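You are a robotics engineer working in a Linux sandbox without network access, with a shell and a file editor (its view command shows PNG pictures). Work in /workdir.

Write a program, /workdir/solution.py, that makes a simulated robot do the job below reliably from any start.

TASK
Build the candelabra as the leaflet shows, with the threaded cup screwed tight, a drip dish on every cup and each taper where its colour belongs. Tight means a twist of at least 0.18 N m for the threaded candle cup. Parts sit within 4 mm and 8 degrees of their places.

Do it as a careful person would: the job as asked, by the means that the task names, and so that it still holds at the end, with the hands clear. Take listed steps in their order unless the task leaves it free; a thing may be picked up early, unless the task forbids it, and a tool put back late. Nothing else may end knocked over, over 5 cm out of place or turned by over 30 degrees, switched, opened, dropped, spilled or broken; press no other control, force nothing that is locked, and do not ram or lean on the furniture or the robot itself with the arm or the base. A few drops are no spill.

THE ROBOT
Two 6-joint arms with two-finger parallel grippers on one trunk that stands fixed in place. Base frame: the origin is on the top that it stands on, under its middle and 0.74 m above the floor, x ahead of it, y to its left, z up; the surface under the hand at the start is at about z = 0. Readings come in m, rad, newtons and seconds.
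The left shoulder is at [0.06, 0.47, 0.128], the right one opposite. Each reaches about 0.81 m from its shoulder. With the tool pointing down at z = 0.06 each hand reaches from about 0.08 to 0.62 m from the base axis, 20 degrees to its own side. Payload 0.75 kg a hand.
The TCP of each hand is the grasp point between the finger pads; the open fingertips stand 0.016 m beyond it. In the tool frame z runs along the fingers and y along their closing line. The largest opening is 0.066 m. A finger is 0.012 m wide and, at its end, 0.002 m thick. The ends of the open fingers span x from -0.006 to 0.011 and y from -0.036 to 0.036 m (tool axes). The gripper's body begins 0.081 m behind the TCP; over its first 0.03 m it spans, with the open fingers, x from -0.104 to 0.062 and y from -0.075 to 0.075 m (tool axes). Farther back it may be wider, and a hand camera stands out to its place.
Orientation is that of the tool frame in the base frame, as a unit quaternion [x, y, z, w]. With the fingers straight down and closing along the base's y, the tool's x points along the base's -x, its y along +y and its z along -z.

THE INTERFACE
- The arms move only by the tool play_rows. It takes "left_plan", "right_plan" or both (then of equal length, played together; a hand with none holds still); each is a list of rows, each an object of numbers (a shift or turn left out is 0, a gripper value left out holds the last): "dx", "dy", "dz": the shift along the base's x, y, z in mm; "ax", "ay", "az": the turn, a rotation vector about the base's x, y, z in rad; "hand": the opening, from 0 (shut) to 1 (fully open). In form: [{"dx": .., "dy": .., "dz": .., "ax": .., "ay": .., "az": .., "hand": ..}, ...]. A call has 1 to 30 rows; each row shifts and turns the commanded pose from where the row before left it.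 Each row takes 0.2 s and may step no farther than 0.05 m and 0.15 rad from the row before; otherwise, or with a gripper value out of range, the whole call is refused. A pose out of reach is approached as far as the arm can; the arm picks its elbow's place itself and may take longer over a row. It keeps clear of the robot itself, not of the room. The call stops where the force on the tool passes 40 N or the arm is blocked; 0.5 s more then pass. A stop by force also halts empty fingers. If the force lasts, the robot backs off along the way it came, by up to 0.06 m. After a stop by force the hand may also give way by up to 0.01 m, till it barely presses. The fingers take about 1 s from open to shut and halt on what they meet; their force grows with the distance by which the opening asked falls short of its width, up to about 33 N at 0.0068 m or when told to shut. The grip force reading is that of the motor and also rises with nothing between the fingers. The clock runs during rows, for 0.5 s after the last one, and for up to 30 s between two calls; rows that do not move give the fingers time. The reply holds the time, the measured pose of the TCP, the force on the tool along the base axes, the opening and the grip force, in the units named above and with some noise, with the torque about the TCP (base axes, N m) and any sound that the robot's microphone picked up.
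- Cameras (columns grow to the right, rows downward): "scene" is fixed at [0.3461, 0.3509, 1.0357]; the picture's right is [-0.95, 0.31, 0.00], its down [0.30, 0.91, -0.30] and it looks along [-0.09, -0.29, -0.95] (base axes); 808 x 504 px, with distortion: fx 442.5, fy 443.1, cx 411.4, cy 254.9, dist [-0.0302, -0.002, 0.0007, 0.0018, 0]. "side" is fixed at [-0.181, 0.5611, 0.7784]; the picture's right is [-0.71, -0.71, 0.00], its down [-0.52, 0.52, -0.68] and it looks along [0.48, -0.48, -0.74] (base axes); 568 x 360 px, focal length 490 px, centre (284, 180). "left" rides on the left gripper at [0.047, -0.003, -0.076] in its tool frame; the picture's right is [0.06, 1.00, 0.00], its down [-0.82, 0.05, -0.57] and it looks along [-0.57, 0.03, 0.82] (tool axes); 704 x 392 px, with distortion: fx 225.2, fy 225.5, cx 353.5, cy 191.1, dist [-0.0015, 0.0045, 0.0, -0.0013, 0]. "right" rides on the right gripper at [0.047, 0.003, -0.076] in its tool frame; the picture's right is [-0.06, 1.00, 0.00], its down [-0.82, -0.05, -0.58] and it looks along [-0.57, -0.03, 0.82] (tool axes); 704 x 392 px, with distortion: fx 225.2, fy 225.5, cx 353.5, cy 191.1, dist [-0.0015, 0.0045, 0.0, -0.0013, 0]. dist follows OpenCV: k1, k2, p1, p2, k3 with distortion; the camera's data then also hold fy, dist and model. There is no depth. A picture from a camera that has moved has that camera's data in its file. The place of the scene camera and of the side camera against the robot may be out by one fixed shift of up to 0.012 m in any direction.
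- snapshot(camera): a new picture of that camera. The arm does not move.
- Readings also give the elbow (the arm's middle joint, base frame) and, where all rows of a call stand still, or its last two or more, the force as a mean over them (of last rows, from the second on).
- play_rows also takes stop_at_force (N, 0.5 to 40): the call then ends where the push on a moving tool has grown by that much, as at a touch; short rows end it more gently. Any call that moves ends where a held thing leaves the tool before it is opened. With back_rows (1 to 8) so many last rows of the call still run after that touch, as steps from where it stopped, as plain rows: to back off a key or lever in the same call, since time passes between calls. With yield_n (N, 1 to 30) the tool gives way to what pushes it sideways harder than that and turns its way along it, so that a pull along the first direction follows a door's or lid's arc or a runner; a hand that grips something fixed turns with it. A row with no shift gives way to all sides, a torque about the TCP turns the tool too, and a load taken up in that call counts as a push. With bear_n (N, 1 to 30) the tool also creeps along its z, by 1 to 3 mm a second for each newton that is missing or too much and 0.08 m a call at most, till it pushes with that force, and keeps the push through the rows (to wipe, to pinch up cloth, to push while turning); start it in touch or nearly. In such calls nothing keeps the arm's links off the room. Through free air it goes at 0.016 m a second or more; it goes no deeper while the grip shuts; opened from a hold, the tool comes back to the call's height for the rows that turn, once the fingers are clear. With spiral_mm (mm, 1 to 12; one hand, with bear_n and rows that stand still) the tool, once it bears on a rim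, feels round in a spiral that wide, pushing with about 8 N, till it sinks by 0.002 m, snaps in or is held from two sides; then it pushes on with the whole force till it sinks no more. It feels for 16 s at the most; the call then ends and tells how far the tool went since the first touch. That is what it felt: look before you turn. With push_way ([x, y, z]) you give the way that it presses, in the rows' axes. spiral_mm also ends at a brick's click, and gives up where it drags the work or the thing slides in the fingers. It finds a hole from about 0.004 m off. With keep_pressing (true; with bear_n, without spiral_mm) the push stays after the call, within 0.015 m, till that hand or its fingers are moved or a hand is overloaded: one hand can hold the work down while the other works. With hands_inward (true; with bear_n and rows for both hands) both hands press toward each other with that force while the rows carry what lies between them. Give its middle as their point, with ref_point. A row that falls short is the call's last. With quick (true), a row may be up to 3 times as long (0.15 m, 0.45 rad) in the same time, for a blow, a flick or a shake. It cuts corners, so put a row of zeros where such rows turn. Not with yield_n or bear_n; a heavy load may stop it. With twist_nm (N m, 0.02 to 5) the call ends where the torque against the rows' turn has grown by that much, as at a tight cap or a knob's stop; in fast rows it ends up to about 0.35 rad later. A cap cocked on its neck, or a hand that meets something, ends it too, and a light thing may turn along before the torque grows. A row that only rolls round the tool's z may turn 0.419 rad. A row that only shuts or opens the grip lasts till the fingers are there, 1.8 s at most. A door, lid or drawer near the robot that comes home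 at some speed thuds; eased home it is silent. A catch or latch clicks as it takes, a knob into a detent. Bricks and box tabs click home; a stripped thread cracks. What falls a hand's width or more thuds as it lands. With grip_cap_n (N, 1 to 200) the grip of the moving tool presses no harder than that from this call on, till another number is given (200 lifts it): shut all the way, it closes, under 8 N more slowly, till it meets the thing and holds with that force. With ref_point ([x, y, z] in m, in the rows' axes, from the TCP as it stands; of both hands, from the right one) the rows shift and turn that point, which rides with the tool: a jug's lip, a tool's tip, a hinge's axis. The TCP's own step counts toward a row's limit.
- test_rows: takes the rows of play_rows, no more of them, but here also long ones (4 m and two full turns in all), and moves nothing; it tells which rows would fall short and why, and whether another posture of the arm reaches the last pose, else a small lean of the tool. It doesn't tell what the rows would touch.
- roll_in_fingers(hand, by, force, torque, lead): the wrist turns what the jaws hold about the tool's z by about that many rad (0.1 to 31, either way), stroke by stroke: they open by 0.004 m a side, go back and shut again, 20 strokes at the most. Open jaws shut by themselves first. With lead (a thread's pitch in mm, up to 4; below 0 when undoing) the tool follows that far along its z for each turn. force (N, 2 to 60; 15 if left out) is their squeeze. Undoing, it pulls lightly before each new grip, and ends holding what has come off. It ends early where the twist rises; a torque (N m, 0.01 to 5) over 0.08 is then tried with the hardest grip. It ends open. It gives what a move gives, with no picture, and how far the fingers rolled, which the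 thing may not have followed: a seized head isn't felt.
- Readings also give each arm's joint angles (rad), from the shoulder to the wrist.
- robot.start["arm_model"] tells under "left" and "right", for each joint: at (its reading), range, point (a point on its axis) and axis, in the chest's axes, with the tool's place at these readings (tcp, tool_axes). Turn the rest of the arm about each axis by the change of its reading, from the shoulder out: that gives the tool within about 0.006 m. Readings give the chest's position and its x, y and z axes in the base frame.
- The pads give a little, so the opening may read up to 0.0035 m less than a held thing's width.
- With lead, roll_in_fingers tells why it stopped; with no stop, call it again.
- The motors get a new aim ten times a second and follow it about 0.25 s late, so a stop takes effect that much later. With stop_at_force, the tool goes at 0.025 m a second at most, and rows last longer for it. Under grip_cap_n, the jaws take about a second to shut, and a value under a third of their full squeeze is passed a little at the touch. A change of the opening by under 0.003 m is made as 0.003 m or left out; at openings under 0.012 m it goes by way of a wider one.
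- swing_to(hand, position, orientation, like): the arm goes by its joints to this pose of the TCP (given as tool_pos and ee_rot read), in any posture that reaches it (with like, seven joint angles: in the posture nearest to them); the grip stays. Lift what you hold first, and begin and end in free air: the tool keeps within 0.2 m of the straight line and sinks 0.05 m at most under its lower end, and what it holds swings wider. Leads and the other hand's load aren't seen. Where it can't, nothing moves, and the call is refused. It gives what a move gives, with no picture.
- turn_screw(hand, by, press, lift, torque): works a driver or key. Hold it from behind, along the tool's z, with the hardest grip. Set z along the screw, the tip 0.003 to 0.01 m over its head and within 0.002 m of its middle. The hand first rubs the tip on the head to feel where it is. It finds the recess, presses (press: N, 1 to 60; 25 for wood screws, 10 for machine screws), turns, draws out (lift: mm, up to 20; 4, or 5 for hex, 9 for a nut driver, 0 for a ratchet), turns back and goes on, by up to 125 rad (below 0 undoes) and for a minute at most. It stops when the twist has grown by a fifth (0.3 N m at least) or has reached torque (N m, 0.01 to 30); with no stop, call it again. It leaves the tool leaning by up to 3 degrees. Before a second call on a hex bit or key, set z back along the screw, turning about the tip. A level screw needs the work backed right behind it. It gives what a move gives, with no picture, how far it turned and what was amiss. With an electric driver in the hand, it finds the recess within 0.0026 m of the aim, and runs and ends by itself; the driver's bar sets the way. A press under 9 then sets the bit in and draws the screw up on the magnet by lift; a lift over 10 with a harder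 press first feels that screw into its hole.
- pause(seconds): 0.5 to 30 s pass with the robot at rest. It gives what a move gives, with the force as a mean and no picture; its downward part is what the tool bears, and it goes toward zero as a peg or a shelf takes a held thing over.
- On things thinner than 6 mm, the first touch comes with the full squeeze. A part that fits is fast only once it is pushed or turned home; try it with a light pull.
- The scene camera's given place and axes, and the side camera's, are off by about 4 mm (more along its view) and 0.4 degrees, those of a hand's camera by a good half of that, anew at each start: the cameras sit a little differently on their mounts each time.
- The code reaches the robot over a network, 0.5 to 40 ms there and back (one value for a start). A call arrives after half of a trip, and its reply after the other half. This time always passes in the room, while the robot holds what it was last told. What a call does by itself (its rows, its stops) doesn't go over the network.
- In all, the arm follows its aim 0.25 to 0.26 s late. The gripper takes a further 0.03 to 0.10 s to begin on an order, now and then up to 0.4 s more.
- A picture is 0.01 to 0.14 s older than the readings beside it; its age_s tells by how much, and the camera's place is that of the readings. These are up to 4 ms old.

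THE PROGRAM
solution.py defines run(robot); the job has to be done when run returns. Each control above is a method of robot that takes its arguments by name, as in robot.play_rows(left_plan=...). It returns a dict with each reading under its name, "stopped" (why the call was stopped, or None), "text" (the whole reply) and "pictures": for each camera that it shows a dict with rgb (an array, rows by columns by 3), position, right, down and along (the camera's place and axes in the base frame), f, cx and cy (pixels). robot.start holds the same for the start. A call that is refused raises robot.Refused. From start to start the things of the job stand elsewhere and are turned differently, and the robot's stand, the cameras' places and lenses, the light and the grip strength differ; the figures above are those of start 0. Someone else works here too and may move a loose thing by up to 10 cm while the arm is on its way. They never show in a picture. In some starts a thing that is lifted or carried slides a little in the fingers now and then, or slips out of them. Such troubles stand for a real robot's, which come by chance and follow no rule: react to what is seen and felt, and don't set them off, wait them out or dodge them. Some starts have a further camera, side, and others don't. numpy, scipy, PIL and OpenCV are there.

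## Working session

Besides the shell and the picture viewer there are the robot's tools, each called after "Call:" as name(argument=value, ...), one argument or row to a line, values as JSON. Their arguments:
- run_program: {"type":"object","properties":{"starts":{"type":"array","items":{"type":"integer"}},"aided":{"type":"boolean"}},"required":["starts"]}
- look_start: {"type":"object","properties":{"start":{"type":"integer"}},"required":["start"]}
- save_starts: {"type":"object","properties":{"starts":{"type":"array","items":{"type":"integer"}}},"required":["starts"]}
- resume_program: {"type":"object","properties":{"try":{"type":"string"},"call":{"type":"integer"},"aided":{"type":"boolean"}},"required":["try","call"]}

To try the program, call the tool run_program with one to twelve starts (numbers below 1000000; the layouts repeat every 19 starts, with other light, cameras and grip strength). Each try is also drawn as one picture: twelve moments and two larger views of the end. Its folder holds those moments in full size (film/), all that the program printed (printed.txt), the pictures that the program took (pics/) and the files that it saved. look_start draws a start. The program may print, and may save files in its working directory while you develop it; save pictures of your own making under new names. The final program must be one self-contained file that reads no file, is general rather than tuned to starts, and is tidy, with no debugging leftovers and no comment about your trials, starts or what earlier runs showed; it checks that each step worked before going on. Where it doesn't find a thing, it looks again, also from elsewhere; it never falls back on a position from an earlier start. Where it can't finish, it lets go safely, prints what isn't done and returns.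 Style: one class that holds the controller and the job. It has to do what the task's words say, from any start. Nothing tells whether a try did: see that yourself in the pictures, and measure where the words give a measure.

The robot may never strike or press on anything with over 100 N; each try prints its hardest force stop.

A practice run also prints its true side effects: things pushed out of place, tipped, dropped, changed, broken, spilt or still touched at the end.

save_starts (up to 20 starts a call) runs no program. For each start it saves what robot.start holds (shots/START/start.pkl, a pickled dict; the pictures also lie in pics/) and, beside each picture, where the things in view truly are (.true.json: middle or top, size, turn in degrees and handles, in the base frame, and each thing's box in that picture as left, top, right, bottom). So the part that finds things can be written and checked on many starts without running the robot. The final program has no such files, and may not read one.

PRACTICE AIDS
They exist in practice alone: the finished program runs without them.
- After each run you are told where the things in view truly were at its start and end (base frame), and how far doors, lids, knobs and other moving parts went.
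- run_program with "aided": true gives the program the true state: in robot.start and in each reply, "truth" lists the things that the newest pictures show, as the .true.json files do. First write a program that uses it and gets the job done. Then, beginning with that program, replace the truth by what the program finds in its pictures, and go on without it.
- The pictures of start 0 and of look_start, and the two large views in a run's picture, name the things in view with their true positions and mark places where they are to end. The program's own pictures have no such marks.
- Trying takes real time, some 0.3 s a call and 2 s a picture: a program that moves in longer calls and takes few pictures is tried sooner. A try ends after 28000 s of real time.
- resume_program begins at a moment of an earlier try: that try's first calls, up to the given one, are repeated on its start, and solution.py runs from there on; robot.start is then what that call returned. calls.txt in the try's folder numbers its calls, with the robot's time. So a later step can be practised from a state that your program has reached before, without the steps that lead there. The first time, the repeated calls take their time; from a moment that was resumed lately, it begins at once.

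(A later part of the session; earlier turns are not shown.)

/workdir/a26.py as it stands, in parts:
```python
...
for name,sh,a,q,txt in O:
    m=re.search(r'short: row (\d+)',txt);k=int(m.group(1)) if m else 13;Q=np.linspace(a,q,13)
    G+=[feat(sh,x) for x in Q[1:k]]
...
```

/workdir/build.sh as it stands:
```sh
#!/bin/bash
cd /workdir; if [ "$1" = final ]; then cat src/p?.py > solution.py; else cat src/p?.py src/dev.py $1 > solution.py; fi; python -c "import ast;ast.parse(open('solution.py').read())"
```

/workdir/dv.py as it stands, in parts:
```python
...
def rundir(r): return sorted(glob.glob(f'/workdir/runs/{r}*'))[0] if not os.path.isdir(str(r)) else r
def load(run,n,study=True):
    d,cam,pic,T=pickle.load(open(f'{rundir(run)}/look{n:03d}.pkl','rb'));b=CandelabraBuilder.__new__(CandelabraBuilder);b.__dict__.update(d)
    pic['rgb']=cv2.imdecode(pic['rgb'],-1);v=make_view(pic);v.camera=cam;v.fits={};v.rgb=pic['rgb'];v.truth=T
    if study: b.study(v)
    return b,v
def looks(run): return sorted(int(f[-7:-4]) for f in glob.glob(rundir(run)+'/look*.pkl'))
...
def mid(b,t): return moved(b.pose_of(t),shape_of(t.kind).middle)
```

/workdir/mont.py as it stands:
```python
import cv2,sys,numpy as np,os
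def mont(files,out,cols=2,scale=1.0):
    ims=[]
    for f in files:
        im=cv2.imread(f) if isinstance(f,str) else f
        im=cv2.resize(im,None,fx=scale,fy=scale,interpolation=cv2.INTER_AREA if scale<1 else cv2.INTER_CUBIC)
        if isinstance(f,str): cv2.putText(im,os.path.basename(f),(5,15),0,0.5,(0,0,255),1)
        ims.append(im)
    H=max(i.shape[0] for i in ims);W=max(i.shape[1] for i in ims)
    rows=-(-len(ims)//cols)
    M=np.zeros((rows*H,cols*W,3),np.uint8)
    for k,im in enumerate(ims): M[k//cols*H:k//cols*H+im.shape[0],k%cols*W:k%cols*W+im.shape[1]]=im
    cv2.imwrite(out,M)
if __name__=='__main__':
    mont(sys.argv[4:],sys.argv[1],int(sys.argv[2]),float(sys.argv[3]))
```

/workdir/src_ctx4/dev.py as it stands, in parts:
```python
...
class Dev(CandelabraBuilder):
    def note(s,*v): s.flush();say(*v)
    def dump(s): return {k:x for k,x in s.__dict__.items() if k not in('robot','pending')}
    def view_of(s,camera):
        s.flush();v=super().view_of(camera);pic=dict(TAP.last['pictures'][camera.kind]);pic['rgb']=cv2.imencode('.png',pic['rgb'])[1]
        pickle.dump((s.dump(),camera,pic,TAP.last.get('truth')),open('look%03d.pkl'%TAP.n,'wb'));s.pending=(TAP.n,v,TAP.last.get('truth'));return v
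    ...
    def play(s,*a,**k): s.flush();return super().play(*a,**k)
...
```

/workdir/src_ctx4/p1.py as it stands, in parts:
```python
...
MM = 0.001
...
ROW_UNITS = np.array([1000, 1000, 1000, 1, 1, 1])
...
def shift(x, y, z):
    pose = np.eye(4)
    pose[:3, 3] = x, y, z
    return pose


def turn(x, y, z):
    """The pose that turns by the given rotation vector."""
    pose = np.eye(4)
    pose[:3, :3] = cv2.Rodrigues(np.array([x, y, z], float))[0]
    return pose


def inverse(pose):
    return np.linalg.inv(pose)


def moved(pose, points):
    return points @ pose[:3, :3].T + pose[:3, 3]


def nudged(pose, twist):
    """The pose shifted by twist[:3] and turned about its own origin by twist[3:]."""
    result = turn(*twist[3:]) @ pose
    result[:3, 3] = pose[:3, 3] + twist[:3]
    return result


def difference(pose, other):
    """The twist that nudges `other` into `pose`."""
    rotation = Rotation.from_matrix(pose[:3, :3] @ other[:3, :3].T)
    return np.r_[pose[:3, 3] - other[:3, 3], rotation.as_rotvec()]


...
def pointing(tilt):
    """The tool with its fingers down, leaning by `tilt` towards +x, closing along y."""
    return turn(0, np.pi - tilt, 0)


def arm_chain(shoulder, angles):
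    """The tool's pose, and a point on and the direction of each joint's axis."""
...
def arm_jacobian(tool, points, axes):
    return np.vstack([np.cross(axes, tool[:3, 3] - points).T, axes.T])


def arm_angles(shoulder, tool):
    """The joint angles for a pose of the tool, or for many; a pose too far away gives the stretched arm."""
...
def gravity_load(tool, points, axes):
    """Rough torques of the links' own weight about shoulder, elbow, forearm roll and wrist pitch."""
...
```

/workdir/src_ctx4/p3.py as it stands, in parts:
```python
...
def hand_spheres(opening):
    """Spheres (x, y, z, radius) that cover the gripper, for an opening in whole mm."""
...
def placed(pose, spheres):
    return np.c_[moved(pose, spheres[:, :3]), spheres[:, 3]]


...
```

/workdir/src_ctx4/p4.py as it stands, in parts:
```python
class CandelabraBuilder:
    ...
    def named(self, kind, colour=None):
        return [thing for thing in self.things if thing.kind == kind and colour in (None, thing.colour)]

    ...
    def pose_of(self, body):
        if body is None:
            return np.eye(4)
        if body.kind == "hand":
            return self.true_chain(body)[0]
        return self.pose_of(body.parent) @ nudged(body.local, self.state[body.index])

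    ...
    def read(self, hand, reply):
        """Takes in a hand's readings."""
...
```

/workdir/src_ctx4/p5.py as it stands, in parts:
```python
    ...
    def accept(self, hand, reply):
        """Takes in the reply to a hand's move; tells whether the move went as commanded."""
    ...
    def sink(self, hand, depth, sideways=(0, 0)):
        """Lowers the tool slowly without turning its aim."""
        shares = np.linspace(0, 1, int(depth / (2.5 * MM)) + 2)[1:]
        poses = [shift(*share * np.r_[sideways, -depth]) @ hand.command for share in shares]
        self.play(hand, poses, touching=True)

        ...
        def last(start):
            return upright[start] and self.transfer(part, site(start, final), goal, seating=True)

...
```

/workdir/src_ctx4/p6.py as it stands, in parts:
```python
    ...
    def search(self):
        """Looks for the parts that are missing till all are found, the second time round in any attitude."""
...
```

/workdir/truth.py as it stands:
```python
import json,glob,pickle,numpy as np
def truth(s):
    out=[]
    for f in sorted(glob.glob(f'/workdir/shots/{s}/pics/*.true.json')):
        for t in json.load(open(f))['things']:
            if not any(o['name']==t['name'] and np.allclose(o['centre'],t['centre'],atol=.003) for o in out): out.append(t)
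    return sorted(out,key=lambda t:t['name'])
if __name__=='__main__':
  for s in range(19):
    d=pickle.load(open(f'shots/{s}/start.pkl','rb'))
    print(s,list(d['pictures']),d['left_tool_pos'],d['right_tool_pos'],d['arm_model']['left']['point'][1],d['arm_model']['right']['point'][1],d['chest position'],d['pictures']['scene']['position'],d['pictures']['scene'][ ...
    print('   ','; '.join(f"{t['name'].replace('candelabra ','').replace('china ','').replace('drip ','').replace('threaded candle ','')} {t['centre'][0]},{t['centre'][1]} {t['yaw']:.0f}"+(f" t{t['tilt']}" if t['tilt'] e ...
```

```bash
cd /workdir && cat > a44.py <<'E'
from dv import *
import sys
for run in sys.argv[1:]:
  calls=pickle.load(open(rundir(run)+'/calls.pkl','rb'))
  L=looks(run)[0];b,v=load(run,L,False)
  rows={'left':[],'right':[]};dead=set()
  for n,name,kw,r in calls:
    if n<=L or name=='snapshot': continue
    if name!='play_rows': dead.add(kw['hand']);continue
    h=b.hands[0] if 'left_plan' in kw else b.hands[1]
    if r['stopped'] or 'out of reach' in r['text']: dead.add(h.name)
    if h.name in dead: continue
    for row in kw[h.name+'_plan']: h.command=nudged(h.command,np.array([row[k] for k in('dx','dy','dz','ax','ay','az')])/ROW_UNITS)
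    b.read(h,r);aim=arm_angles(h.shoulder,h.command)
    ch=arm_chain(h.shoulder,h.angles);Ji=np.linalg.inv(arm_jacobian(*ch))
    G=np.eye(6)[:,1:5]*gravity_load(*ch)
    if len(kw[h.name+'_plan'])>6: rows[h.name].append((aim-h.angles,np.hstack([Ji@np.block([[np.eye(3),np.zeros((3,3))],[np.zeros((3,3)),h.command[:3,:3]]]),G,np.diag(h.backlash)]),h.angles.copy(),n))
  for k,R in rows.items():
    if len(R)<10: continue
    y=np.concatenate([r[0] for r in R]);A=np.vstack([r[1] for r in R]);w=np.tile([1,.4,.7,1,1,1],len(R))
    for cols,nm in ((slice(6,None),'no offset'),(slice(0,None),'offset')):
        x=np.linalg.lstsq(A[:,cols]*w[:,None],y*w,rcond=None)[0];res=(y-A[:,cols]@x).reshape(-1,6)
        print(run,k,len(R),nm,'x',np.round(x*1000,1),'rms',np.round(res.std(0)*1000,1),'mean',np.round(res.mean(0)*1000,1))
E
python a44.py 018_start12 018_start8 018_start3
```

```text
018_start12 left 34 no offset x [-0.7  0.8 50.  -8.6  3.4 10.   6.7  5.2  1.1  3.3] rms [ 6.9 13.2 10.5  6.7 10.2  8. ] mean [ -6.2   0.8  -0.   10.1  -8.2 -10.4]
018_start12 left 34 offset x [ -0.9   0.2  -7.  -13.   10.6  -1.7  -2.   -2.3  -4.8   7.5   1.3  14.4   8.7   2.2   4.6   2.9] rms [ 2.9 10.3  6.   3.6  4.2  5.4] mean [-0.9  0.2  0.1 -0.5 -0.1  0.1]
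018_start12 right 56 no offset x [  0.2   1.4  31.7 -51.5  -3.   16.   19.8   7.1  -3.3   3.8] rms [ 5.6  8.1 13.7  8.2 16.1  8.6] mean [ 16.7  -0.5   0.1 -19.   -8.3  24. ]
018_start12 right 56 offset x [  2.    2.4 -11.4  14.9  21.2   4.2  -3.1  -1.9 -22.3 -13.4   5.2  14.9   6.3   1.2   5.8   2.6] rms [3.4 8.3 5.7 3.1 4.  3.5] mean [-0.3 -1.1 -0.1 -1.1  0.5  0. ]
018_start8 left 31 no offset x [  -2.     5.8   10.  -105.2    3.5   17.5    6.     2.8    4.1    3.8] rms [ 7.5 12.4 12.1 14.3 25.7 17. ] mean [ -9.8   0.8  -0.   10.6 -21.8 -12. ]
018_start8 left 31 offset x [  0.   -0.3  -8.  -17.9   8.1  -1.9  -2.5  -0.9  -9.7  15.2   2.3  15.9   6.8   0.3   3.5   2.4] rms [ 4.8 11.3  6.9  4.1  6.   6.5] mean [-0.1 -0.3  0.  -0.  -0.   0.1]
018_start8 right 18 no offset x [ -1.7   4.7  40.2 -50.    2.   14.3   9.    8.4   3.4   7.5] rms [ 8.2  8.1 11.1 14.6 15.1 13.8] mean [ 12.9   1.   -0.  -11.  -24.5   9.5]
018_start8 right 18 offset x [  1.4   0.4  -8.4  19.   10.8  -1.8  -2.8  -1.4  -9.1 -10.1   5.4  15.6   7.4   3.2   2.    4.8] rms [4.8 6.8 6.8 3.  4.3 4. ] mean [-0.6  0.4 -0.2  0.9  0.3  0. ]
```

```bash
cd /workdir && cat > m21.py <<'E'
RESUME=('/workdir/runs/018_start12/look181.pkl',181)
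def st(b,h,label):
    r=[c[3] for c in TAP.calls if c[1]!='snapshot'][-1]
    b.note(label,np.round(h.reading[:3,3]*1000,1),'axis',np.round(h.reading[:2,2]*1000),'q',np.round(h.angles*1000).astype(int),r.get(h.name+'_wrist_force'),r.get('stopped'),'allow' in r['text'])
def AGAIN(b):
    h=b.hands[0]
    b.play(h,[shift(0,0,z*MM)@h.command for z in (15,30,45,45,35,25,25)]);st(b,h,'up')
    for k in range(4): b.play(h,[shift(0,0,-0.15*MM*k)@h.command@turn(0,0,0.13*k) for k in range(1,6)]);st(b,h,'roll')
    for k in range(8): b.play(h,[h.command@turn(0,0,-0.13*k) for k in range(1,6)]);st(b,h,'back')
    ax=np.array([13,-10.6,1000.]);ax=turn(.013,-.0106,0)[:3,2]
    for k in range(8): b.play(h,[h.command@turn(*ax*0.13*k) for k in range(1,6)]);st(b,h,'fix')
E
./build.sh m21.py
```

```text
(no output)
```

Call:
resume_program(
  try="018_start12",
  call=181,
  aided=true,
)

```text
start 12: the program ran to its end; ended at 323 s after 21 calls; force stops 0; side effects: candelabra cup is still touched; picture: runs/020_start12/film.png
truly, at the start (base frame, m): candelabra foot middle [0.366, 0.061, 0.085], turned 13.0 degrees; long candelabra arm middle [0.249, 0.325, 0.023], turned -92.0 degrees; china bead middle [0.416, 0.382, 0.012], turned 119.0 degrees; short candelabra arm middle [0.327, 0.294, 0.023], turned -90.0 degrees; china collar middle [0.449, 0.21, 0.005], turned -178.0 degrees; drip dish middle [0.093, 0.011, 0.006], turned 78.0 degrees; blue taper middle [0.42, -0.071, 0.068], turned 0.0 degrees; drip dish middle [0.521, -0.065, 0.006], turned 108.0 degrees; blue taper middle [0.42, -0.227, 0.068], turned 0.0 degrees; drip dish middle [0.224, -0.161, 0.006], turned 119.0 degrees; pink taper middle [0.42, -0.279, 0.068], turned 0.0 degrees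; drip dish middle [0.276, -0.259, 0.006], turned -84.0 degrees; pink taper middle [0.42, -0.123, 0.068], turned 0.0 degrees; drip dish middle [0.633, -0.189, 0.006], turned 132.0 degrees; cream taper middle [0.42, -0.175, 0.068], turned 0.0 degrees; threaded candle cup middle [0.097, 0.232, 0.019], turned 130.0 degrees
truly, at the end (base frame, m): candelabra foot middle [0.366, 0.061, 0.085], turned 13.0 degrees; long candelabra arm middle [0.366, 0.062, 0.111], turned -167.0 degrees; china bead middle [0.365, 0.062, 0.118], turned 53.0 degrees; short candelabra arm middle [0.366, 0.061, 0.153], turned -77.0 degrees; china collar middle [0.366, 0.062, 0.153], turned 156.0 degrees; drip dish middle [0.093, 0.011, 0.006], turned 78.0 degrees; blue taper middle [0.42, -0.071, 0.068], turned 0.0 degrees; drip dish middle [0.521, -0.065, 0.006], turned 108.0 degrees; blue taper middle [0.42, -0.227, 0.068], turned 0.0 degrees; drip dish middle [0.224, -0.161, 0.006], turned 119.0 degrees; pink taper middle [0.42, -0.279, 0.068], turned 0.0 degrees; drip dish middle [0.276, -0.259, 0.006], turned -84.0 degrees; pink taper middle [0.42, -0.123, 0.068], turned 0.0 degrees; drip dish middle [0.633, -0.189, 0.006], turned 132.0 degrees; cream taper middle [0.42, -0.175, 0.068], turned 0.0 degrees; threaded candle cup middle [0.36, 0.066, 0.226], turned 41.0 degrees
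```

```bash
cd /workdir && grep -v look runs/020_start12/log.txt | cut -c1-220
```

```text
182 293s up [361.6, 62.4, 234.4] axis [-48.0, -28.0] q [-912000.0 634000.0 599000.0 | -3380.5 109778.7 5328.5] [9.9, -13.0, 4.7] None True
183 294s roll [360.2, 64.5, 243.8] axis [-40.0, -36.0] q [-912000.0 622000.0 586000.0 | -3323.2 110523.6 42398.9] [-2.1, 2.5, -2.3] None True
184 296s roll [359.1, 65.7, 249.5] axis [-36.0, -37.0] q [-913000.0 623000.0 565000.0 | -3208.6 111497.6 79583.8] [0.8, -1.3, 1.1] None True
185 297s roll [359.3, 65.7, 249.4] axis [-36.0, -25.0] q [-916000.0 637000.0 539000.0 | -2692.9 112643.5 116826.1] [3.3, -4.2, 3.6] None True
186 299s roll [359.5, 64.5, 245.3] axis [-33.0, -17.0] q [-920000.0 639000.0 551000.0 | -2177.2 112127.8 154240.2] [1.6, -0.9, -0.3] None True
187 300s back [358.3, 64.2, 245.7] axis [-39.0, -19.0] q [-920000.0 637000.0 552000.0 | -2578.3 112185.1 117628.2] [-7.2, 8.5, -7.5] None True
188 302s back [359.4, 62.9, 239.3] axis [-47.0, -22.0] q [-916000.0 640000.0 571000.0 | -3094.0 111268.4 80615.2] [-0.8, 0.5, -2.5] None True
189 304s back [360.0, 61.9, 232.5] axis [-51.0, -18.0] q [-916000.0 636000.0 601000.0 | -3151.3 110007.9 43201.0] [-2.3, 1.5, -5.6] None True
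190 305s back [360.9, 62.1, 231.0] axis [-42.0, -29.0] q [-915000.0 614000.0 646000.0 | -3094.0 107888.0 6016.1] [9.2, -12.3, 4.6] None True
191 306s back [361.7, 63.0, 232.0] axis [-32.0, -28.0] q [-916000.0 609000.0 652000.0 | -2578.3 107544.2 -31226.2] [9.6, -12.8, 4.6] None True
192 308s back [361.3, 63.0, 234.9] axis [-21.0, -23.0] q [-921000.0 607000.0 644000.0 | -1833.5 107888.0 -68411.2] [7.7, -11.0, 5.4] None True
193 310s back [360.3, 64.4, 241.0] axis [-10.0, -21.0] q [-925000.0 606000.0 625000.0 | -1260.5 108862.0 -105768.0] [3.0, -2.5, 0.1] None True
194 311s back [359.3, 65.5, 247.2] axis [-6.0, -23.0] q [-926000.0 604000.0 606000.0 | -1088.6 109721.4 -143010.3] [1.4, -0.8, -0.2] None True
195 313s fix [358.8, 65.2, 246.9] axis [-8.0, -20.0] q [-927000.0 611000.0 595000.0 | -1145.9 110294.4 -106512.9] [2.0, -3.2, 3.4] None True
196 314s fix [359.5, 65.0, 245.5] axis [-5.0, -19.0] q [-928000.0 611000.0 600000.0 | -974.0 110007.9 -69270.6] [-3.6, 5.7, -4.0] None True
197 316s fix [358.8, 65.2, 245.2] axis [-9.0, -15.0] q [-928000.0 611000.0 601000.0 | -974.0 110122.5 -31971.0] [-4.4, 6.7, -5.8] None True
198 317s fix [359.4, 63.8, 241.7] axis [-10.0, -17.0] q [-928000.0 612000.0 611000.0 | -1088.6 109492.2 5156.6] [4.2, -7.3, 4.5] None True
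199 319s fix [358.9, 63.8, 240.7] axis [-15.0, -16.0] q [-928000.0 612000.0 615000.0 | -1317.8 109434.9 42628.1] [6.1, -7.1, 4.3] None True
200 320s fix [358.8, 63.9, 241.0] axis [-15.0, -15.0] q [-928000.0 611000.0 616000.0 | -1317.8 109434.9 79412.0] [-1.8, 1.8, -4.4] None True
201 322s fix [358.9, 63.9, 241.7] axis [-15.0, -17.0] q [-927000.0 611000.0 613000.0 | -1317.8 109492.2 116883.4] [3.2, -4.2, 1.5] None True
202 323s fix [358.7, 65.2, 246.5] axis [-9.0, -18.0] q [-927000.0 610000.0 599000.0 | -1145.9 110179.8 154240.2] [-4.6, 6.1, -6.0] None True
202 323s real 42 cpu 0
```

```bash
cd /workdir && python - <<'E'
from dv import *
for s in range(0,19):
    d=pickle.load(open(f'shots/{s}/start.pkl','rb'))
    out=[]
    for h in('left','right'):
        R=np.eye(4);R[:3,:3]=Rotation.from_quat(d[h+'_ee_rot']).as_matrix()
        out+=[d[h+'_tool_pos'],np.round(Rotation.from_matrix((inverse(pointing(0))@R)[:3,:3]).as_rotvec()*1000).tolist()]
    if s in(0,1,2,3,4,5,8,12): print(s,*out)
E
```

```text
0 [0.3565, 0.2198, 0.2308] [-6.0, 6.0, 0.0] [0.3484, -0.0631, 0.2283] [14.0, 10.0, -0.0]
1 [0.3338, 0.119, 0.2299] [-10.0, 6.0, 2.0] [0.3235, -0.1449, 0.2763] [8.0, 6.0, -0.0]
2 [0.3133, 0.1656, 0.231] [-8.0, 6.0, 2.0] [0.3287, -0.1317, 0.2304] [10.0, 8.0, -2.0]
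3 [0.3635, 0.2073, 0.2311] [-8.0, 6.0, 0.0] [0.2752, -0.0927, 0.2763] [12.0, 6.0, -2.0]
4 [0.3778, 0.2398, 0.2306] [-6.0, 8.0, 2.0] [0.3796, -0.6439, 0.2134] [-16.0, 34.0, 0.0]
5 [0.3266, 0.1377, 0.2302] [-10.0, 6.0, 0.0] [0.3216, -0.1479, 0.2304] [10.0, 8.0, -0.0]
8 [0.3248, 0.1414, 0.2311] [-6.0, 6.0, 0.0] [0.3314, -0.126, 0.2301] [10.0, 8.0, -2.0]
12 [0.3105, 0.1717, 0.2311] [-6.0, 6.0, 2.0] [0.3386, -0.104, 0.2295] [10.0, 6.0, -0.0]
```

```bash
cd /workdir && cat > m22.py <<'E'
RESUME=('/workdir/runs/018_start12/look181.pkl',181)
def tr(b,h,label):
    cup=b.named('cup')[0];v=b.view_of(h.camera)
    T=[(t['centre'],t['tilt'],t['yaw']) for t in TAP.last['truth'] if 'threaded' in t['name'] or 'foot' in t['name']]
    r=[c[3] for c in TAP.calls if c[1]!='snapshot'];r=r[-1] if r else TAP.start
    b.note(label,T,np.round(b.pose_of(h)[:3,3]*1000,1),np.round(b.pose_of(h)[:2,2]*1000),'roll %.2f gap %.1f'%(h.angles[5],h.gap*1000),r.get(h.name+'_wrist_force'),r.get(h.name+'_ft_torque'),r['text'].split('chest axes')[1][58:].replace('\n','; ') if 'text' in r else '')
def AGAIN(b):
    h=b.hands[0];tr(b,h,'start')
    b.sink(h,5*MM);tr(b,h,'sunk')
    b.play(h,[shift(0,0,-0.5*MM*k)@h.command@turn(0,0,0.13*k) for k in range(1,5)],touching=True);tr(b,h,'rolled')
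    h.grasp=None
    for k in range(6):
        r=b.robot.roll_in_fingers(hand=h.name,by=25,force=8 if k==1 else 15,torque=0.28,lead=1.25);b.accept(h,r);tr(b,h,'rif')
        if r['stopped']: break
    for tq in (0.28,0.4,0.6):
        r=b.robot.roll_in_fingers(hand=h.name,by=1,force=15,torque=tq,lead=1.25);b.accept(h,r);tr(b,h,'tq %.2f'%tq)
E
./build.sh m22.py
```

```text
(no output)
```

Call:
resume_program(
  try="018_start12",
  call=181,
  aided=true,
)

```text
start 12: the program ran to its end; ended at 291 s after 1 calls; force stops 0; side effects: candelabra cup is still touched; picture: runs/021_start12/film.png
truly, at the start (base frame, m): candelabra foot middle [0.366, 0.061, 0.085], turned 13.0 degrees; long candelabra arm middle [0.249, 0.325, 0.023], turned -92.0 degrees; china bead middle [0.416, 0.382, 0.012], turned 119.0 degrees; short candelabra arm middle [0.327, 0.294, 0.023], turned -90.0 degrees; china collar middle [0.449, 0.21, 0.005], turned -178.0 degrees; drip dish middle [0.093, 0.011, 0.006], turned 78.0 degrees; blue taper middle [0.42, -0.071, 0.068], turned 0.0 degrees; drip dish middle [0.521, -0.065, 0.006], turned 108.0 degrees; blue taper middle [0.42, -0.227, 0.068], turned 0.0 degrees; drip dish middle [0.224, -0.161, 0.006], turned 119.0 degrees; pink taper middle [0.42, -0.279, 0.068], turned 0.0 degrees; drip dish middle [0.276, -0.259, 0.006], turned -84.0 degrees; pink taper middle [0.42, -0.123, 0.068], turned 0.0 degrees; drip dish middle [0.633, -0.189, 0.006], turned 132.0 degrees; cream taper middle [0.42, -0.175, 0.068], turned 0.0 degrees; threaded candle cup middle [0.097, 0.232, 0.019], turned 130.0 degrees
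truly, at the end (base frame, m): candelabra foot middle [0.366, 0.061, 0.085], turned 13.0 degrees; long candelabra arm middle [0.366, 0.062, 0.111], turned -167.0 degrees; china bead middle [0.365, 0.062, 0.118], turned 53.0 degrees; short candelabra arm middle [0.366, 0.061, 0.153], turned -77.0 degrees; china collar middle [0.366, 0.062, 0.153], turned 156.0 degrees; drip dish middle [0.093, 0.011, 0.006], turned 78.0 degrees; blue taper middle [0.42, -0.071, 0.068], turned 0.0 degrees; drip dish middle [0.521, -0.065, 0.006], turned 108.0 degrees; blue taper middle [0.42, -0.227, 0.068], turned 0.0 degrees; drip dish middle [0.224, -0.161, 0.006], turned 119.0 degrees; pink taper middle [0.42, -0.279, 0.068], turned 0.0 degrees; drip dish middle [0.276, -0.259, 0.006], turned -84.0 degrees; pink taper middle [0.42, -0.123, 0.068], turned 0.0 degrees; drip dish middle [0.633, -0.189, 0.006], turned 132.0 degrees; cream taper middle [0.42, -0.175, 0.068], turned 0.0 degrees; threaded candle cup middle [0.366, 0.062, 0.189], turned -171.0 degrees
             ~~^^^^^^^^^^^^^
  File "solution.py", line 1619, in tr
    b.note(label,T,np.round(b.pose_of(h)[:3,3]*1000,1),np.round(b.pose_of(h)[:2,2]*1000),'roll %.2f gap %.1f'%(h.angles[5],h.gap*1000),r.get(h.name+'_wrist_force'),r.get(h.name+'_ft_torque'),r['text'].split('chest axes')[1][58:].replace('\n','; ') if 'text' in r else '')
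                                                                                                                                                                                               ~~~~~~~~~~~~~~~~~~~~~~~~~~~~~^^^
IndexError: list index out of range
```

```bash
cd /workdir && grep -v 'look\|accept' runs/021_start12/log.txt | cut -c1-300
```

```text
182 0s Traceback (most recent call last):
  File "solution.py", line 1606, in run
    del b.survey;AGAIN(b)
                 ~~~~~^^^
  File "solution.py", line 1621, in AGAIN
    h=b.hands[0];tr(b,h,'start')
                 ~~^^^^^^^^^^^^^
  File "solution.py", line 1619, in tr
    b.note(label,T,np.round(b.pose_of(h)[:3,3]*1000,1),np.round(b.pose_of(h)[:2,2]*1000),'roll %.2f gap %.1f'%(h.angles[5],h.gap*1000),r.get(h.name+'_wrist_force'),r.get(h.name+'_ft_torque'),r['text'].split('chest axes')[1][58:].replace('\n','; ') if 'text' in r else '')
                                                                                                                                                                                               ~~~~~~~~~~~~~~~~~~~~~~~~~~~~~^^^
IndexError: list index out of range

182 0s real 1 cpu 0
```

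```bash
cd /workdir && sed -i "s/r\['text'\].split('chest axes')\[1\]\[58:\].replace('\\\\n','; ') if 'text' in r else ''/r['text'].split('chest axes')[-1][58:200].replace('\\\\n','; ') if 'chest axes' in r.get('text','') else ''/" m22.py && grep -c "in r.get('text'" m22.py && ./build.sh m22.py
```

```text
1
```

Call:
resume_program(
  try="018_start12",
  call=181,
  aided=true,
)

```text
start 12: the program ran to its end; ended at 403 s after 13 calls; force stops 0; side effects: none; picture: runs/022_start12/film.png
truly, at the start (base frame, m): candelabra foot middle [0.366, 0.061, 0.085], turned 13.0 degrees; long candelabra arm middle [0.249, 0.325, 0.023], turned -92.0 degrees; china bead middle [0.416, 0.382, 0.012], turned 119.0 degrees; short candelabra arm middle [0.327, 0.294, 0.023], turned -90.0 degrees; china collar middle [0.449, 0.21, 0.005], turned -178.0 degrees; drip dish middle [0.093, 0.011, 0.006], turned 78.0 degrees; blue taper middle [0.42, -0.071, 0.068], turned 0.0 degrees; drip dish middle [0.521, -0.065, 0.006], turned 108.0 degrees; blue taper middle [0.42, -0.227, 0.068], turned 0.0 degrees; drip dish middle [0.224, -0.161, 0.006], turned 119.0 degrees; pink taper middle [0.42, -0.279, 0.068], turned 0.0 degrees; drip dish middle [0.276, -0.259, 0.006], turned -84.0 degrees; pink taper middle [0.42, -0.123, 0.068], turned 0.0 degrees; drip dish middle [0.633, -0.189, 0.006], turned 132.0 degrees; cream taper middle [0.42, -0.175, 0.068], turned 0.0 degrees; threaded candle cup middle [0.097, 0.232, 0.019], turned 130.0 degrees
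truly, at the end (base frame, m): candelabra foot middle [0.366, 0.061, 0.085], turned 13.0 degrees; long candelabra arm middle [0.365, 0.061, 0.111], turned -168.0 degrees; china bead middle [0.365, 0.061, 0.118], turned 53.0 degrees; short candelabra arm middle [0.365, 0.061, 0.153], turned -77.0 degrees; china collar middle [0.365, 0.061, 0.153], turned 155.0 degrees; drip dish middle [0.093, 0.011, 0.006], turned 78.0 degrees; blue taper middle [0.42, -0.071, 0.068], turned 0.0 degrees; drip dish middle [0.521, -0.065, 0.006], turned 108.0 degrees; blue taper middle [0.42, -0.227, 0.068], turned 0.0 degrees; drip dish middle [0.224, -0.161, 0.006], turned 119.0 degrees; pink taper middle [0.42, -0.279, 0.068], turned 0.0 degrees; drip dish middle [0.276, -0.259, 0.006], turned -84.0 degrees; pink taper middle [0.42, -0.123, 0.068], turned 0.0 degrees; drip dish middle [0.633, -0.189, 0.006], turned 132.0 degrees; cream taper middle [0.42, -0.175, 0.068], turned 0.0 degrees; threaded candle cup middle [0.366, 0.061, 0.185], turned -65.0 degrees
```

```bash
cd /workdir && grep -v 'look\|accept' runs/022_start12/log.txt | cut -c1-300
```

```text
182 0s start [([0.366, 0.061, 0.085], 0, 13.0), ([0.366, 0.062, 0.189], 1, -171.0)] [362.2, 67.3, 207.3] [-8.0, 19.0] roll 0.10 gap 26.4 [10.6, -12.1, 4.7] [0.12, 0.09, -0.05] 
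184 292s sunk [([0.366, 0.061, 0.085], 0, 13.0), ([0.366, 0.061, 0.186], 0, -169.0)] [362.4, 67.7, 204.2] [-5.0, 16.0] roll 0.10 gap 26.2 [9.7, -11.6, 4.3] [0.2, 0.19, -0.01] 
186 293s rolled [([0.366, 0.062, 0.085], 0, 13.0), ([0.366, 0.062, 0.186], 0, 163.0)] [363.1, 68.6, 204.3] [-2.0, 13.0] roll 0.62 gap 26.2 [1.7, 0.0, -6.9] [-0.15, -0.25, 0.09] ]]
188 333s rif [([0.366, 0.061, 0.085], 0, 13.0), ([0.366, 0.061, 0.185], 0, 54.0)] [362.4, 66.8, 202.4] [0.0, 22.0] roll 2.84 gap 27.6 [1.3, -2.1, 3.5] [0.01, 0.29, 0.03] ers rolled: 1.99; strokes: 5; stopped: the arm has no room for the strokes
190 359s tq 0.28 [([0.366, 0.061, 0.085], 0, 13.0), ([0.366, 0.061, 0.185], 0, 47.0)] [361.9, 67.5, 206.1] [7.0, 27.0] roll 3.06 gap 27.6 [-3.6, 6.6, 0.2] [-0.28, 0.03, -0.01] ers rolled: 0.192; strokes: 3; stopped: the arm has no room for the strokes
192 382s tq 0.40 [([0.366, 0.061, 0.085], 0, 13.0), ([0.366, 0.061, 0.185], 0, -9.0)] [362.2, 66.3, 208.1] [4.0, 28.0] roll 2.42 gap 43.4 [-3.3, 2.0, -1.8] [-0.12, -0.04, 0.01] ers rolled: 0.995; strokes: 2
194 403s tq 0.60 [([0.366, 0.061, 0.085], 0, 13.0), ([0.366, 0.061, 0.185], 0, -65.0)] [362.3, 65.9, 207.3] [4.0, 28.0] roll 2.43 gap 41.8 [2.6, -3.1, 1.0] [0.05, 0.05, -0.04] ers rolled: 0.995; strokes: 2
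194 403s real 142 cpu 0
```

```bash
cd /workdir && cat > a45.py <<'E'
from dv import *
import sys
D=[]
for run in sys.argv[1:]:
  calls=pickle.load(open(rundir(run)+'/calls.pkl','rb'))
  L=looks(run)[0];b,v=load(run,L,False)
  rows={'left':[],'right':[]};dead=set()
  for n,name,kw,r in calls:
    if n<=L or name=='snapshot': continue
    if name!='play_rows': dead.add(kw['hand']);continue
    h=b.hands[0] if 'left_plan' in kw else b.hands[1]
    if r['stopped'] or 'out of reach' in r['text']: dead.add(h.name)
    if h.name in dead: continue
    prev=h.command
    for row in kw[h.name+'_plan']: prev=h.command;h.command=nudged(h.command,np.array([row[k] for k in('dx','dy','dz','ax','ay','az')])/ROW_UNITS)
    a0=h.angles.copy();b.read(h,r);aim=arm_angles(h.shoulder,h.command)
    if np.linalg.norm(h.angles-a0)>0.25 and len(kw[h.name+'_plan'])<30:
        last=aim-arm_angles(h.shoulder,prev)
        rows[h.name].append((h.command.copy(),h.angles.copy(),np.clip(last/.004,-1,1),h.shoulder,n))
  D+=[(run,k,R) for k,R in rows.items() if len(R)>8]
# joint regression: per-arm offsets, shared gravity + friction (const + load dependent)
Y=[];A=[];N=len(D)
for i,(run,k,R) in enumerate(D):
    for c,q,s,sh,n in R:
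        ch=arm_chain(sh,q);Ji=np.linalg.inv(arm_jacobian(*ch));G=np.eye(6)[:,1:5]*gravity_load(*ch)
        O=np.zeros((6,6*N));O[:,6*i:6*i+6]=Ji@np.block([[np.eye(3),np.zeros((3,3))],[np.zeros((3,3)),c[:3,:3]]])
        Y.append(arm_angles(sh,c)-q);A.append(np.hstack([O,G,np.diag(s),(abs(G)*s[:,None])[:,:2]]))
y=np.concatenate(Y);A=np.vstack(A);w=np.tile([1,.4,.7,1,1,1],len(Y));x=np.linalg.lstsq(A*w[:,None],y*w,rcond=None)[0];res=(y-A@x).reshape(-1,6)
for i,(run,k,R) in enumerate(D): print(run,k,len(R),np.round(x[6*i:6*i+6]*1000,1))
print('G',x[6*N:6*N+4]*1000,'fric',x[6*N+4:6*N+10]*1000,'fric/load',x[6*N+10:]*1000,'rms',res.std(0)*1000)
print('loads',np.percentile([gravity_load(*arm_chain(sh,q)) for _,_,R in D for c,q,s,sh,n in R],[5,50,95],axis=0))
E
python a45.py 018_start12 018_start8 018_start3 017_start7 015_start10 016_start3 014_start3
```

```text
Traceback (most recent call last):
  File "/workdir/a45.py", line 6, in <module>
    L=looks(run)[0];b,v=load(run,L,False)
      ~~~~~~~~~~^^^
IndexError: list index out of range
```

```bash
cd /workdir && python a45.py 018_start12 018_start8 018_start3
```

```text
018_start12 left 20 [ -0.7   0.2  -7.1 -13.2  11.4  -0.7]
018_start12 right 36 [  1.3   2.5 -10.3  15.1  17.6   4.5]
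018_start8 left 18 [ -0.4  -0.3  -7.9 -17.6   8.1  -1.1]
018_start8 right 9 [ 0.3  0.7 -8.4 18.   7.6 -2.6]
G [-3.6  -2.21 -7.44  0.72] fric [4.12 9.69 2.74 2.94 4.66 3.84] fric/load [1.85 1.5 ] rms [3.5  5.53 6.53 3.87 4.88 5.3 ]
loads [[ 1.57  2.96 -0.23 -0.08]
 [ 5.07  3.6   0.03  0.07]
 [ 7.92  3.98  0.26  0.3 ]]
```

```bash
cd /workdir && grep -h "accept\|TROUBLE" runs/018_start12/log.txt runs/018_start8/log.txt runs/018_start3/log.txt | cut -c1-110 | awk '{$2="";print}' | grep -v "foot isn" | head -50; python - <<'E'
import pickle
k=0
for n,name,kw,r in pickle.load(open('/workdir/runs/018_start12/calls.pkl','rb')):
    if 'out of reach' in r['text']:
        k+=1
        if k<4: print(n,len(kw.get('left_plan',kw.get('right_plan'))),list(kw),r['left_joint angles'],[l for l in r['text'].split('\n') if 'reach' in l])
E
```

```text
182  accept the grip shut on nothing 1, -0.415, 0.4149]
762  TROUBLE the dish isn't where it was
798  accept None elbow: [-0.0281, -0.4169, 0.4159]
798  TROUBLE the left arm was stopped on its way
799  accept None elbow: [-0.0281, -0.4169, 0.4159]
799  TROUBLE the left arm was stopped on its way
800  accept None elbow: [-0.0281, -0.4169, 0.4159]
800  TROUBLE the left arm was stopped on its way
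801  accept None elbow: [-0.0281, -0.4169, 0.4159]
801  TROUBLE the left arm was stopped on its way
802  accept None _elbow: [-0.028, -0.4159, 0.4159]
802  TROUBLE the left arm was stopped on its way
803  accept None _elbow: [-0.028, -0.4159, 0.4159]
803  TROUBLE the left arm was stopped on its way
804  accept None _elbow: [-0.028, -0.4159, 0.4159]
804  TROUBLE the left arm was stopped on its way
805  accept None _elbow: [-0.028, -0.4159, 0.4159]
805  TROUBLE the left arm was stopped on its way
806  accept None _elbow: [-0.028, -0.4159, 0.4159]
806  TROUBLE the left arm was stopped on its way
807  accept None _elbow: [-0.028, -0.4159, 0.4159]
807  TROUBLE the left arm was stopped on its way
808  accept None _elbow: [-0.028, -0.4159, 0.4159]
195  accept stopped in row 17 (left hand): the held thing left the tool; the commanded pose is now the mea
195  TROUBLE the cup slipped out of the fingers
244  accept the twist at the wrist rose to the torque asked for 119]
422  TROUBLE there is no room to set the dish down
422  TROUBLE there is no room to set the dish down
422  TROUBLE there is no room to set the dish down
422  TROUBLE there is no room to set the dish down
422  TROUBLE there is no room to set the dish down
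422  TROUBLE there is no room to set the dish down
422  TROUBLE there is no room to set the dish down
422  TROUBLE there is no room to set the dish down
422  TROUBLE there is no room to set the dish down
34  accept stopped in row 7 (left hand): the held thing left the tool; the commanded pose is now the measu
34  TROUBLE the foot slipped out of the fingers
37  accept stopped in row 5 (left hand): the arm was blocked; the commanded pose is now the measured one o
37  TROUBLE the left arm was stopped on its way
38  accept stopped in row 4 (left hand): the arm was blocked; the commanded pose is now the measured one o
38  TROUBLE the left arm was stopped on its way
39  accept stopped in row 4 (left hand): the arm was blocked; the commanded pose is now the measured one .
39  TROUBLE the left arm was stopped on its way
40  accept stopped in row 4 (left hand): the arm was blocked; the commanded pose is now the measured one -
40  TROUBLE the left arm was stopped on its way
41  accept stopped in row 4 (left hand): the arm was blocked; the commanded pose is now the measured one .
41  TROUBLE the left arm was stopped on its way
42  accept stopped in row 4 (left hand): the arm was blocked; the commanded pose is now the measured one .
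42  TROUBLE the left arm was stopped on its way
43  accept stopped in row 4 (left hand): the arm was blocked; the commanded pose is now the measured one .
798 30 ['left_plan'] [0.578, -0.66, 0.0, 2.587, 0.34, 1.635, -2.035] ["left hand out of reach, approached as far as the arm can: row 27 (row 27: the arm would meet the robot's body; short by 0.005 m and 0.052 rad)"]
799 11 ['left_plan'] [0.578, -0.663, 0.0, 2.588, 0.34, 1.635, -2.037] ["left hand out of reach, approached as far as the arm can: row 1 (row 1: the arm would meet the robot's body; short by 0.016 m and 0.052 rad)"]
800 11 ['left_plan'] [0.578, -0.663, 0.0, 2.588, 0.34, 1.634, -2.037] ["left hand out of reach, approached as far as the arm can: row 1 (row 1: the arm would meet the robot's body; short by 0.016 m and 0.052 rad)"]
```

```bash
cd /workdir && cat > m23.py <<'E'
def MAIN(b):
    h=b.hands[0];rng=np.random.default_rng(1);out=[]
    safe=np.array([-0.5,-0.3,1.5,0,1.5,0])
    while len(out)<500:
        q=np.array([-rng.uniform(-.9,1.2),rng.uniform(-1.6,0.9),rng.uniform(1.6,2.95),rng.normal(0,.6),rng.uniform(.3,2.15),rng.uniform(-2.9,2.9)])
        T=arm_chain(h.shoulder,q)[0]
        if T[2,3]<0.02 or T[2,2]>-0.4 or np.hypot(*(T[:3,3]-h.shoulder)[:2])>0.3: continue
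        s=safe.copy();s[[0,3,5]]=q[[0,3,5]]
        qs=[*np.linspace(h.angles,s,5)[1:],*np.linspace(s,q,25)[1:]]
        P=[h.command]+[arm_chain(h.shoulder,x)[0] for x in qs]
        rows=[dict(zip(("dx","dy","dz","ax","ay","az"),map(float,difference(y,x)*ROW_UNITS))) for x,y in zip(P,P[1:])]
        try: t=b.robot.test_rows(left_plan=rows)['text']
        except Exception as e: t='EXC '+str(e)
        out.append((np.array(qs),t))
    pickle.dump(out,open('self.pkl','wb'))
E
./build.sh m23.py
```

```text
(no output)
```

Call:
run_program(
  starts=[0],
  aided=true,
)

```text
start 0: the program ran to its end; ended at 11 s after 500 calls; force stops 0; side effects: none; picture: runs/023_start0/film.png
truly, at the start (base frame, m): candelabra foot middle [0.247, 0.074, 0.085], turned 178.0 degrees; long candelabra arm middle [0.21, 0.311, 0.023], turned 92.0 degrees; china bead middle [0.28, -0.084, 0.012], turned 81.0 degrees; short candelabra arm middle [0.311, 0.356, 0.023], turned 103.0 degrees; china collar middle [0.414, 0.423, 0.005], turned 61.0 degrees; drip dish middle [0.221, -0.255, 0.006], turned -142.0 degrees; blue taper middle [0.412, -0.07, 0.068], turned 1.0 degrees; drip dish middle [0.523, -0.263, 0.006], turned 21.0 degrees; blue taper middle [0.414, -0.226, 0.068], turned 1.0 degrees; drip dish middle [0.318, -0.284, 0.006], turned 135.0 degrees; pink taper middle [0.414, -0.278, 0.068], turned 1.0 degrees; drip dish middle [0.434, 0.024, 0.006], turned 142.0 degrees; pink taper middle [0.413, -0.122, 0.068], turned 1.0 degrees; drip dish middle [0.24, -0.166, 0.006], turned 106.0 degrees; cream taper middle [0.413, -0.174, 0.068], turned 1.0 degrees; threaded candle cup middle [0.404, 0.301, 0.019], turned 146.0 degrees
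truly, at the end (base frame, m): candelabra foot middle [0.247, 0.074, 0.085], turned 178.0 degrees; long candelabra arm middle [0.21, 0.311, 0.023], turned 92.0 degrees; china bead middle [0.28, -0.084, 0.012], turned 81.0 degrees; short candelabra arm middle [0.311, 0.356, 0.023], turned 103.0 degrees; china collar middle [0.414, 0.423, 0.005], turned 61.0 degrees; drip dish middle [0.221, -0.255, 0.006], turned -142.0 degrees; blue taper middle [0.412, -0.07, 0.068], turned 1.0 degrees; drip dish middle [0.523, -0.263, 0.006], turned 21.0 degrees; blue taper middle [0.414, -0.226, 0.068], turned 1.0 degrees; drip dish middle [0.318, -0.284, 0.006], turned 135.0 degrees; pink taper middle [0.414, -0.278, 0.068], turned 1.0 degrees; drip dish middle [0.434, 0.024, 0.006], turned 142.0 degrees; pink taper middle [0.413, -0.122, 0.068], turned 1.0 degrees; drip dish middle [0.24, -0.166, 0.006], turned 106.0 degrees; cream taper middle [0.413, -0.174, 0.068], turned 1.0 degrees; threaded candle cup middle [0.404, 0.301, 0.019], turned 146.0 degrees
```

```bash
cd /workdir && python - <<'E'
import pickle,collections,re
D=pickle.load(open('runs/023_start0/self.pkl','rb'))
c=collections.Counter(re.sub(r'[-\d.]+','#',t)[:230] for q,t in D)
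for k,n in c.most_common(8): print(n,k)
print([t for q,t in D if 'meet' in t][0][:600])
E
```

```text
364 every row is in reach
22 left hand would fall short: row # (row #: the arm would meet the robot's body; short by # m and # rad; no clear posture reaches the last pose from here; it does with the tool turned by [#, #, #] rad about the base axes)
12 left hand would fall short: row #, #, #, # (row #: the arm would meet the robot's body; short by # m and # rad; no clear posture reaches the last pose from here)
11 left hand would fall short: row #, #, #, #, # (row #: the arm would meet the robot's body; short by # m and # rad; no clear posture reaches the last pose from here)
9 left hand would fall short: row #, #, # (row #: the arm would meet the robot's body; short by # m and # rad; no clear posture reaches the last pose from here)
8 left hand would fall short: row #, # (row #: the arm would meet the robot's body; short by # m and # rad; no clear posture reaches the last pose from here)
7 left hand would fall short: row #, #, #, #, #, # (row #: the arm would meet the robot's body; short by # m and # rad; no clear posture reaches the last pose from here)
7 left hand would fall short: row # (row #: joint # at its end (# is at the shoulder); short by # m and # rad; another posture of the arm reaches the last pose)
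left hand would fall short: row 28 (row 28: the arm would meet the robot's body; short by 0.015 m and 0.017 rad; no clear posture reaches the last pose from here; it does with the tool turned by [0.436, 0.279, 0.0] rad about the base axes)
```

```bash
cd /workdir && cat > a46.py <<'E'
from dv import *
import re
import matplotlib;matplotlib.use('Agg');import matplotlib.pyplot as plt
D=pickle.load(open('runs/023_start0/self.pkl','rb'))
ok=[];bad=[];lim=[]
for q,t in D:
    if 'every row' in t: ok+=list(q[-8:]);continue
    r=int(re.search(r'short: row (\d+)',t).group(1))-1
    ok+=list(q[max(4,r-4):r])
    (bad if 'meet' in t else lim).append(q[r]) 
    if 'meet' not in t: print(np.round(q[r],2),t[28:110])
ok=np.array(ok);bad=np.array(bad);pickle.dump((ok,bad),open('selfd.pkl','wb'))
sh=np.array([.06,.47,.128])
def feats(Q):
    F=[]
    for q in Q:
        T,p,a=arm_chain(sh,q);S=placed(T,hand_spheres(66));u=(p[2]-p[1]);L=np.linalg.norm(u);u/=L
        d=S[:,:3]-sh;t=np.clip(d@u,0,L);up=(np.linalg.norm(d-t[:,None]*u,axis=1)-S[:,3]).min()
        col=(np.hypot(np.hypot(d[:,0],d[:,1]),np.maximum(d[:,2],0))-S[:,3]).min()
        w=turn(0,0,-q[0]);mid=moved(w,T[:3,3]-.1*T[:3,2]-sh);tip=moved(w,T[:3,3]-sh)
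        F.append((up,col,np.hypot(*mid[:2]),np.hypot(*tip[:2]),q[1],q[2],q[4],q[5],q[3]))
    return np.array(F)
A,B=feats(ok),feats(bad)
f,ax=plt.subplots(2,3,figsize=(15,9));N='upper col midr tipr sh el pitch roll froll'.split()
for a,(i,j) in zip(ax.ravel(),((0,1),(2,3),(5,6),(7,6),(4,5),(7,2))):
    a.plot(A[:,i],A[:,j],'.',ms=2,c='g');a.plot(B[:,i],B[:,j],'x',c='r');a.set_xlabel(N[i]);a.set_ylabel(N[j])
plt.tight_layout();plt.savefig('v/z.png',dpi=80)
E
python a46.py | head -12
```

```text
Traceback (most recent call last):
  File "/workdir/a46.py", line 3, in <module>
    import matplotlib;matplotlib.use('Agg');import matplotlib.pyplot as plt
    ^^^^^^^^^^^^^^^^^
ModuleNotFoundError: No module named 'matplotlib'
```

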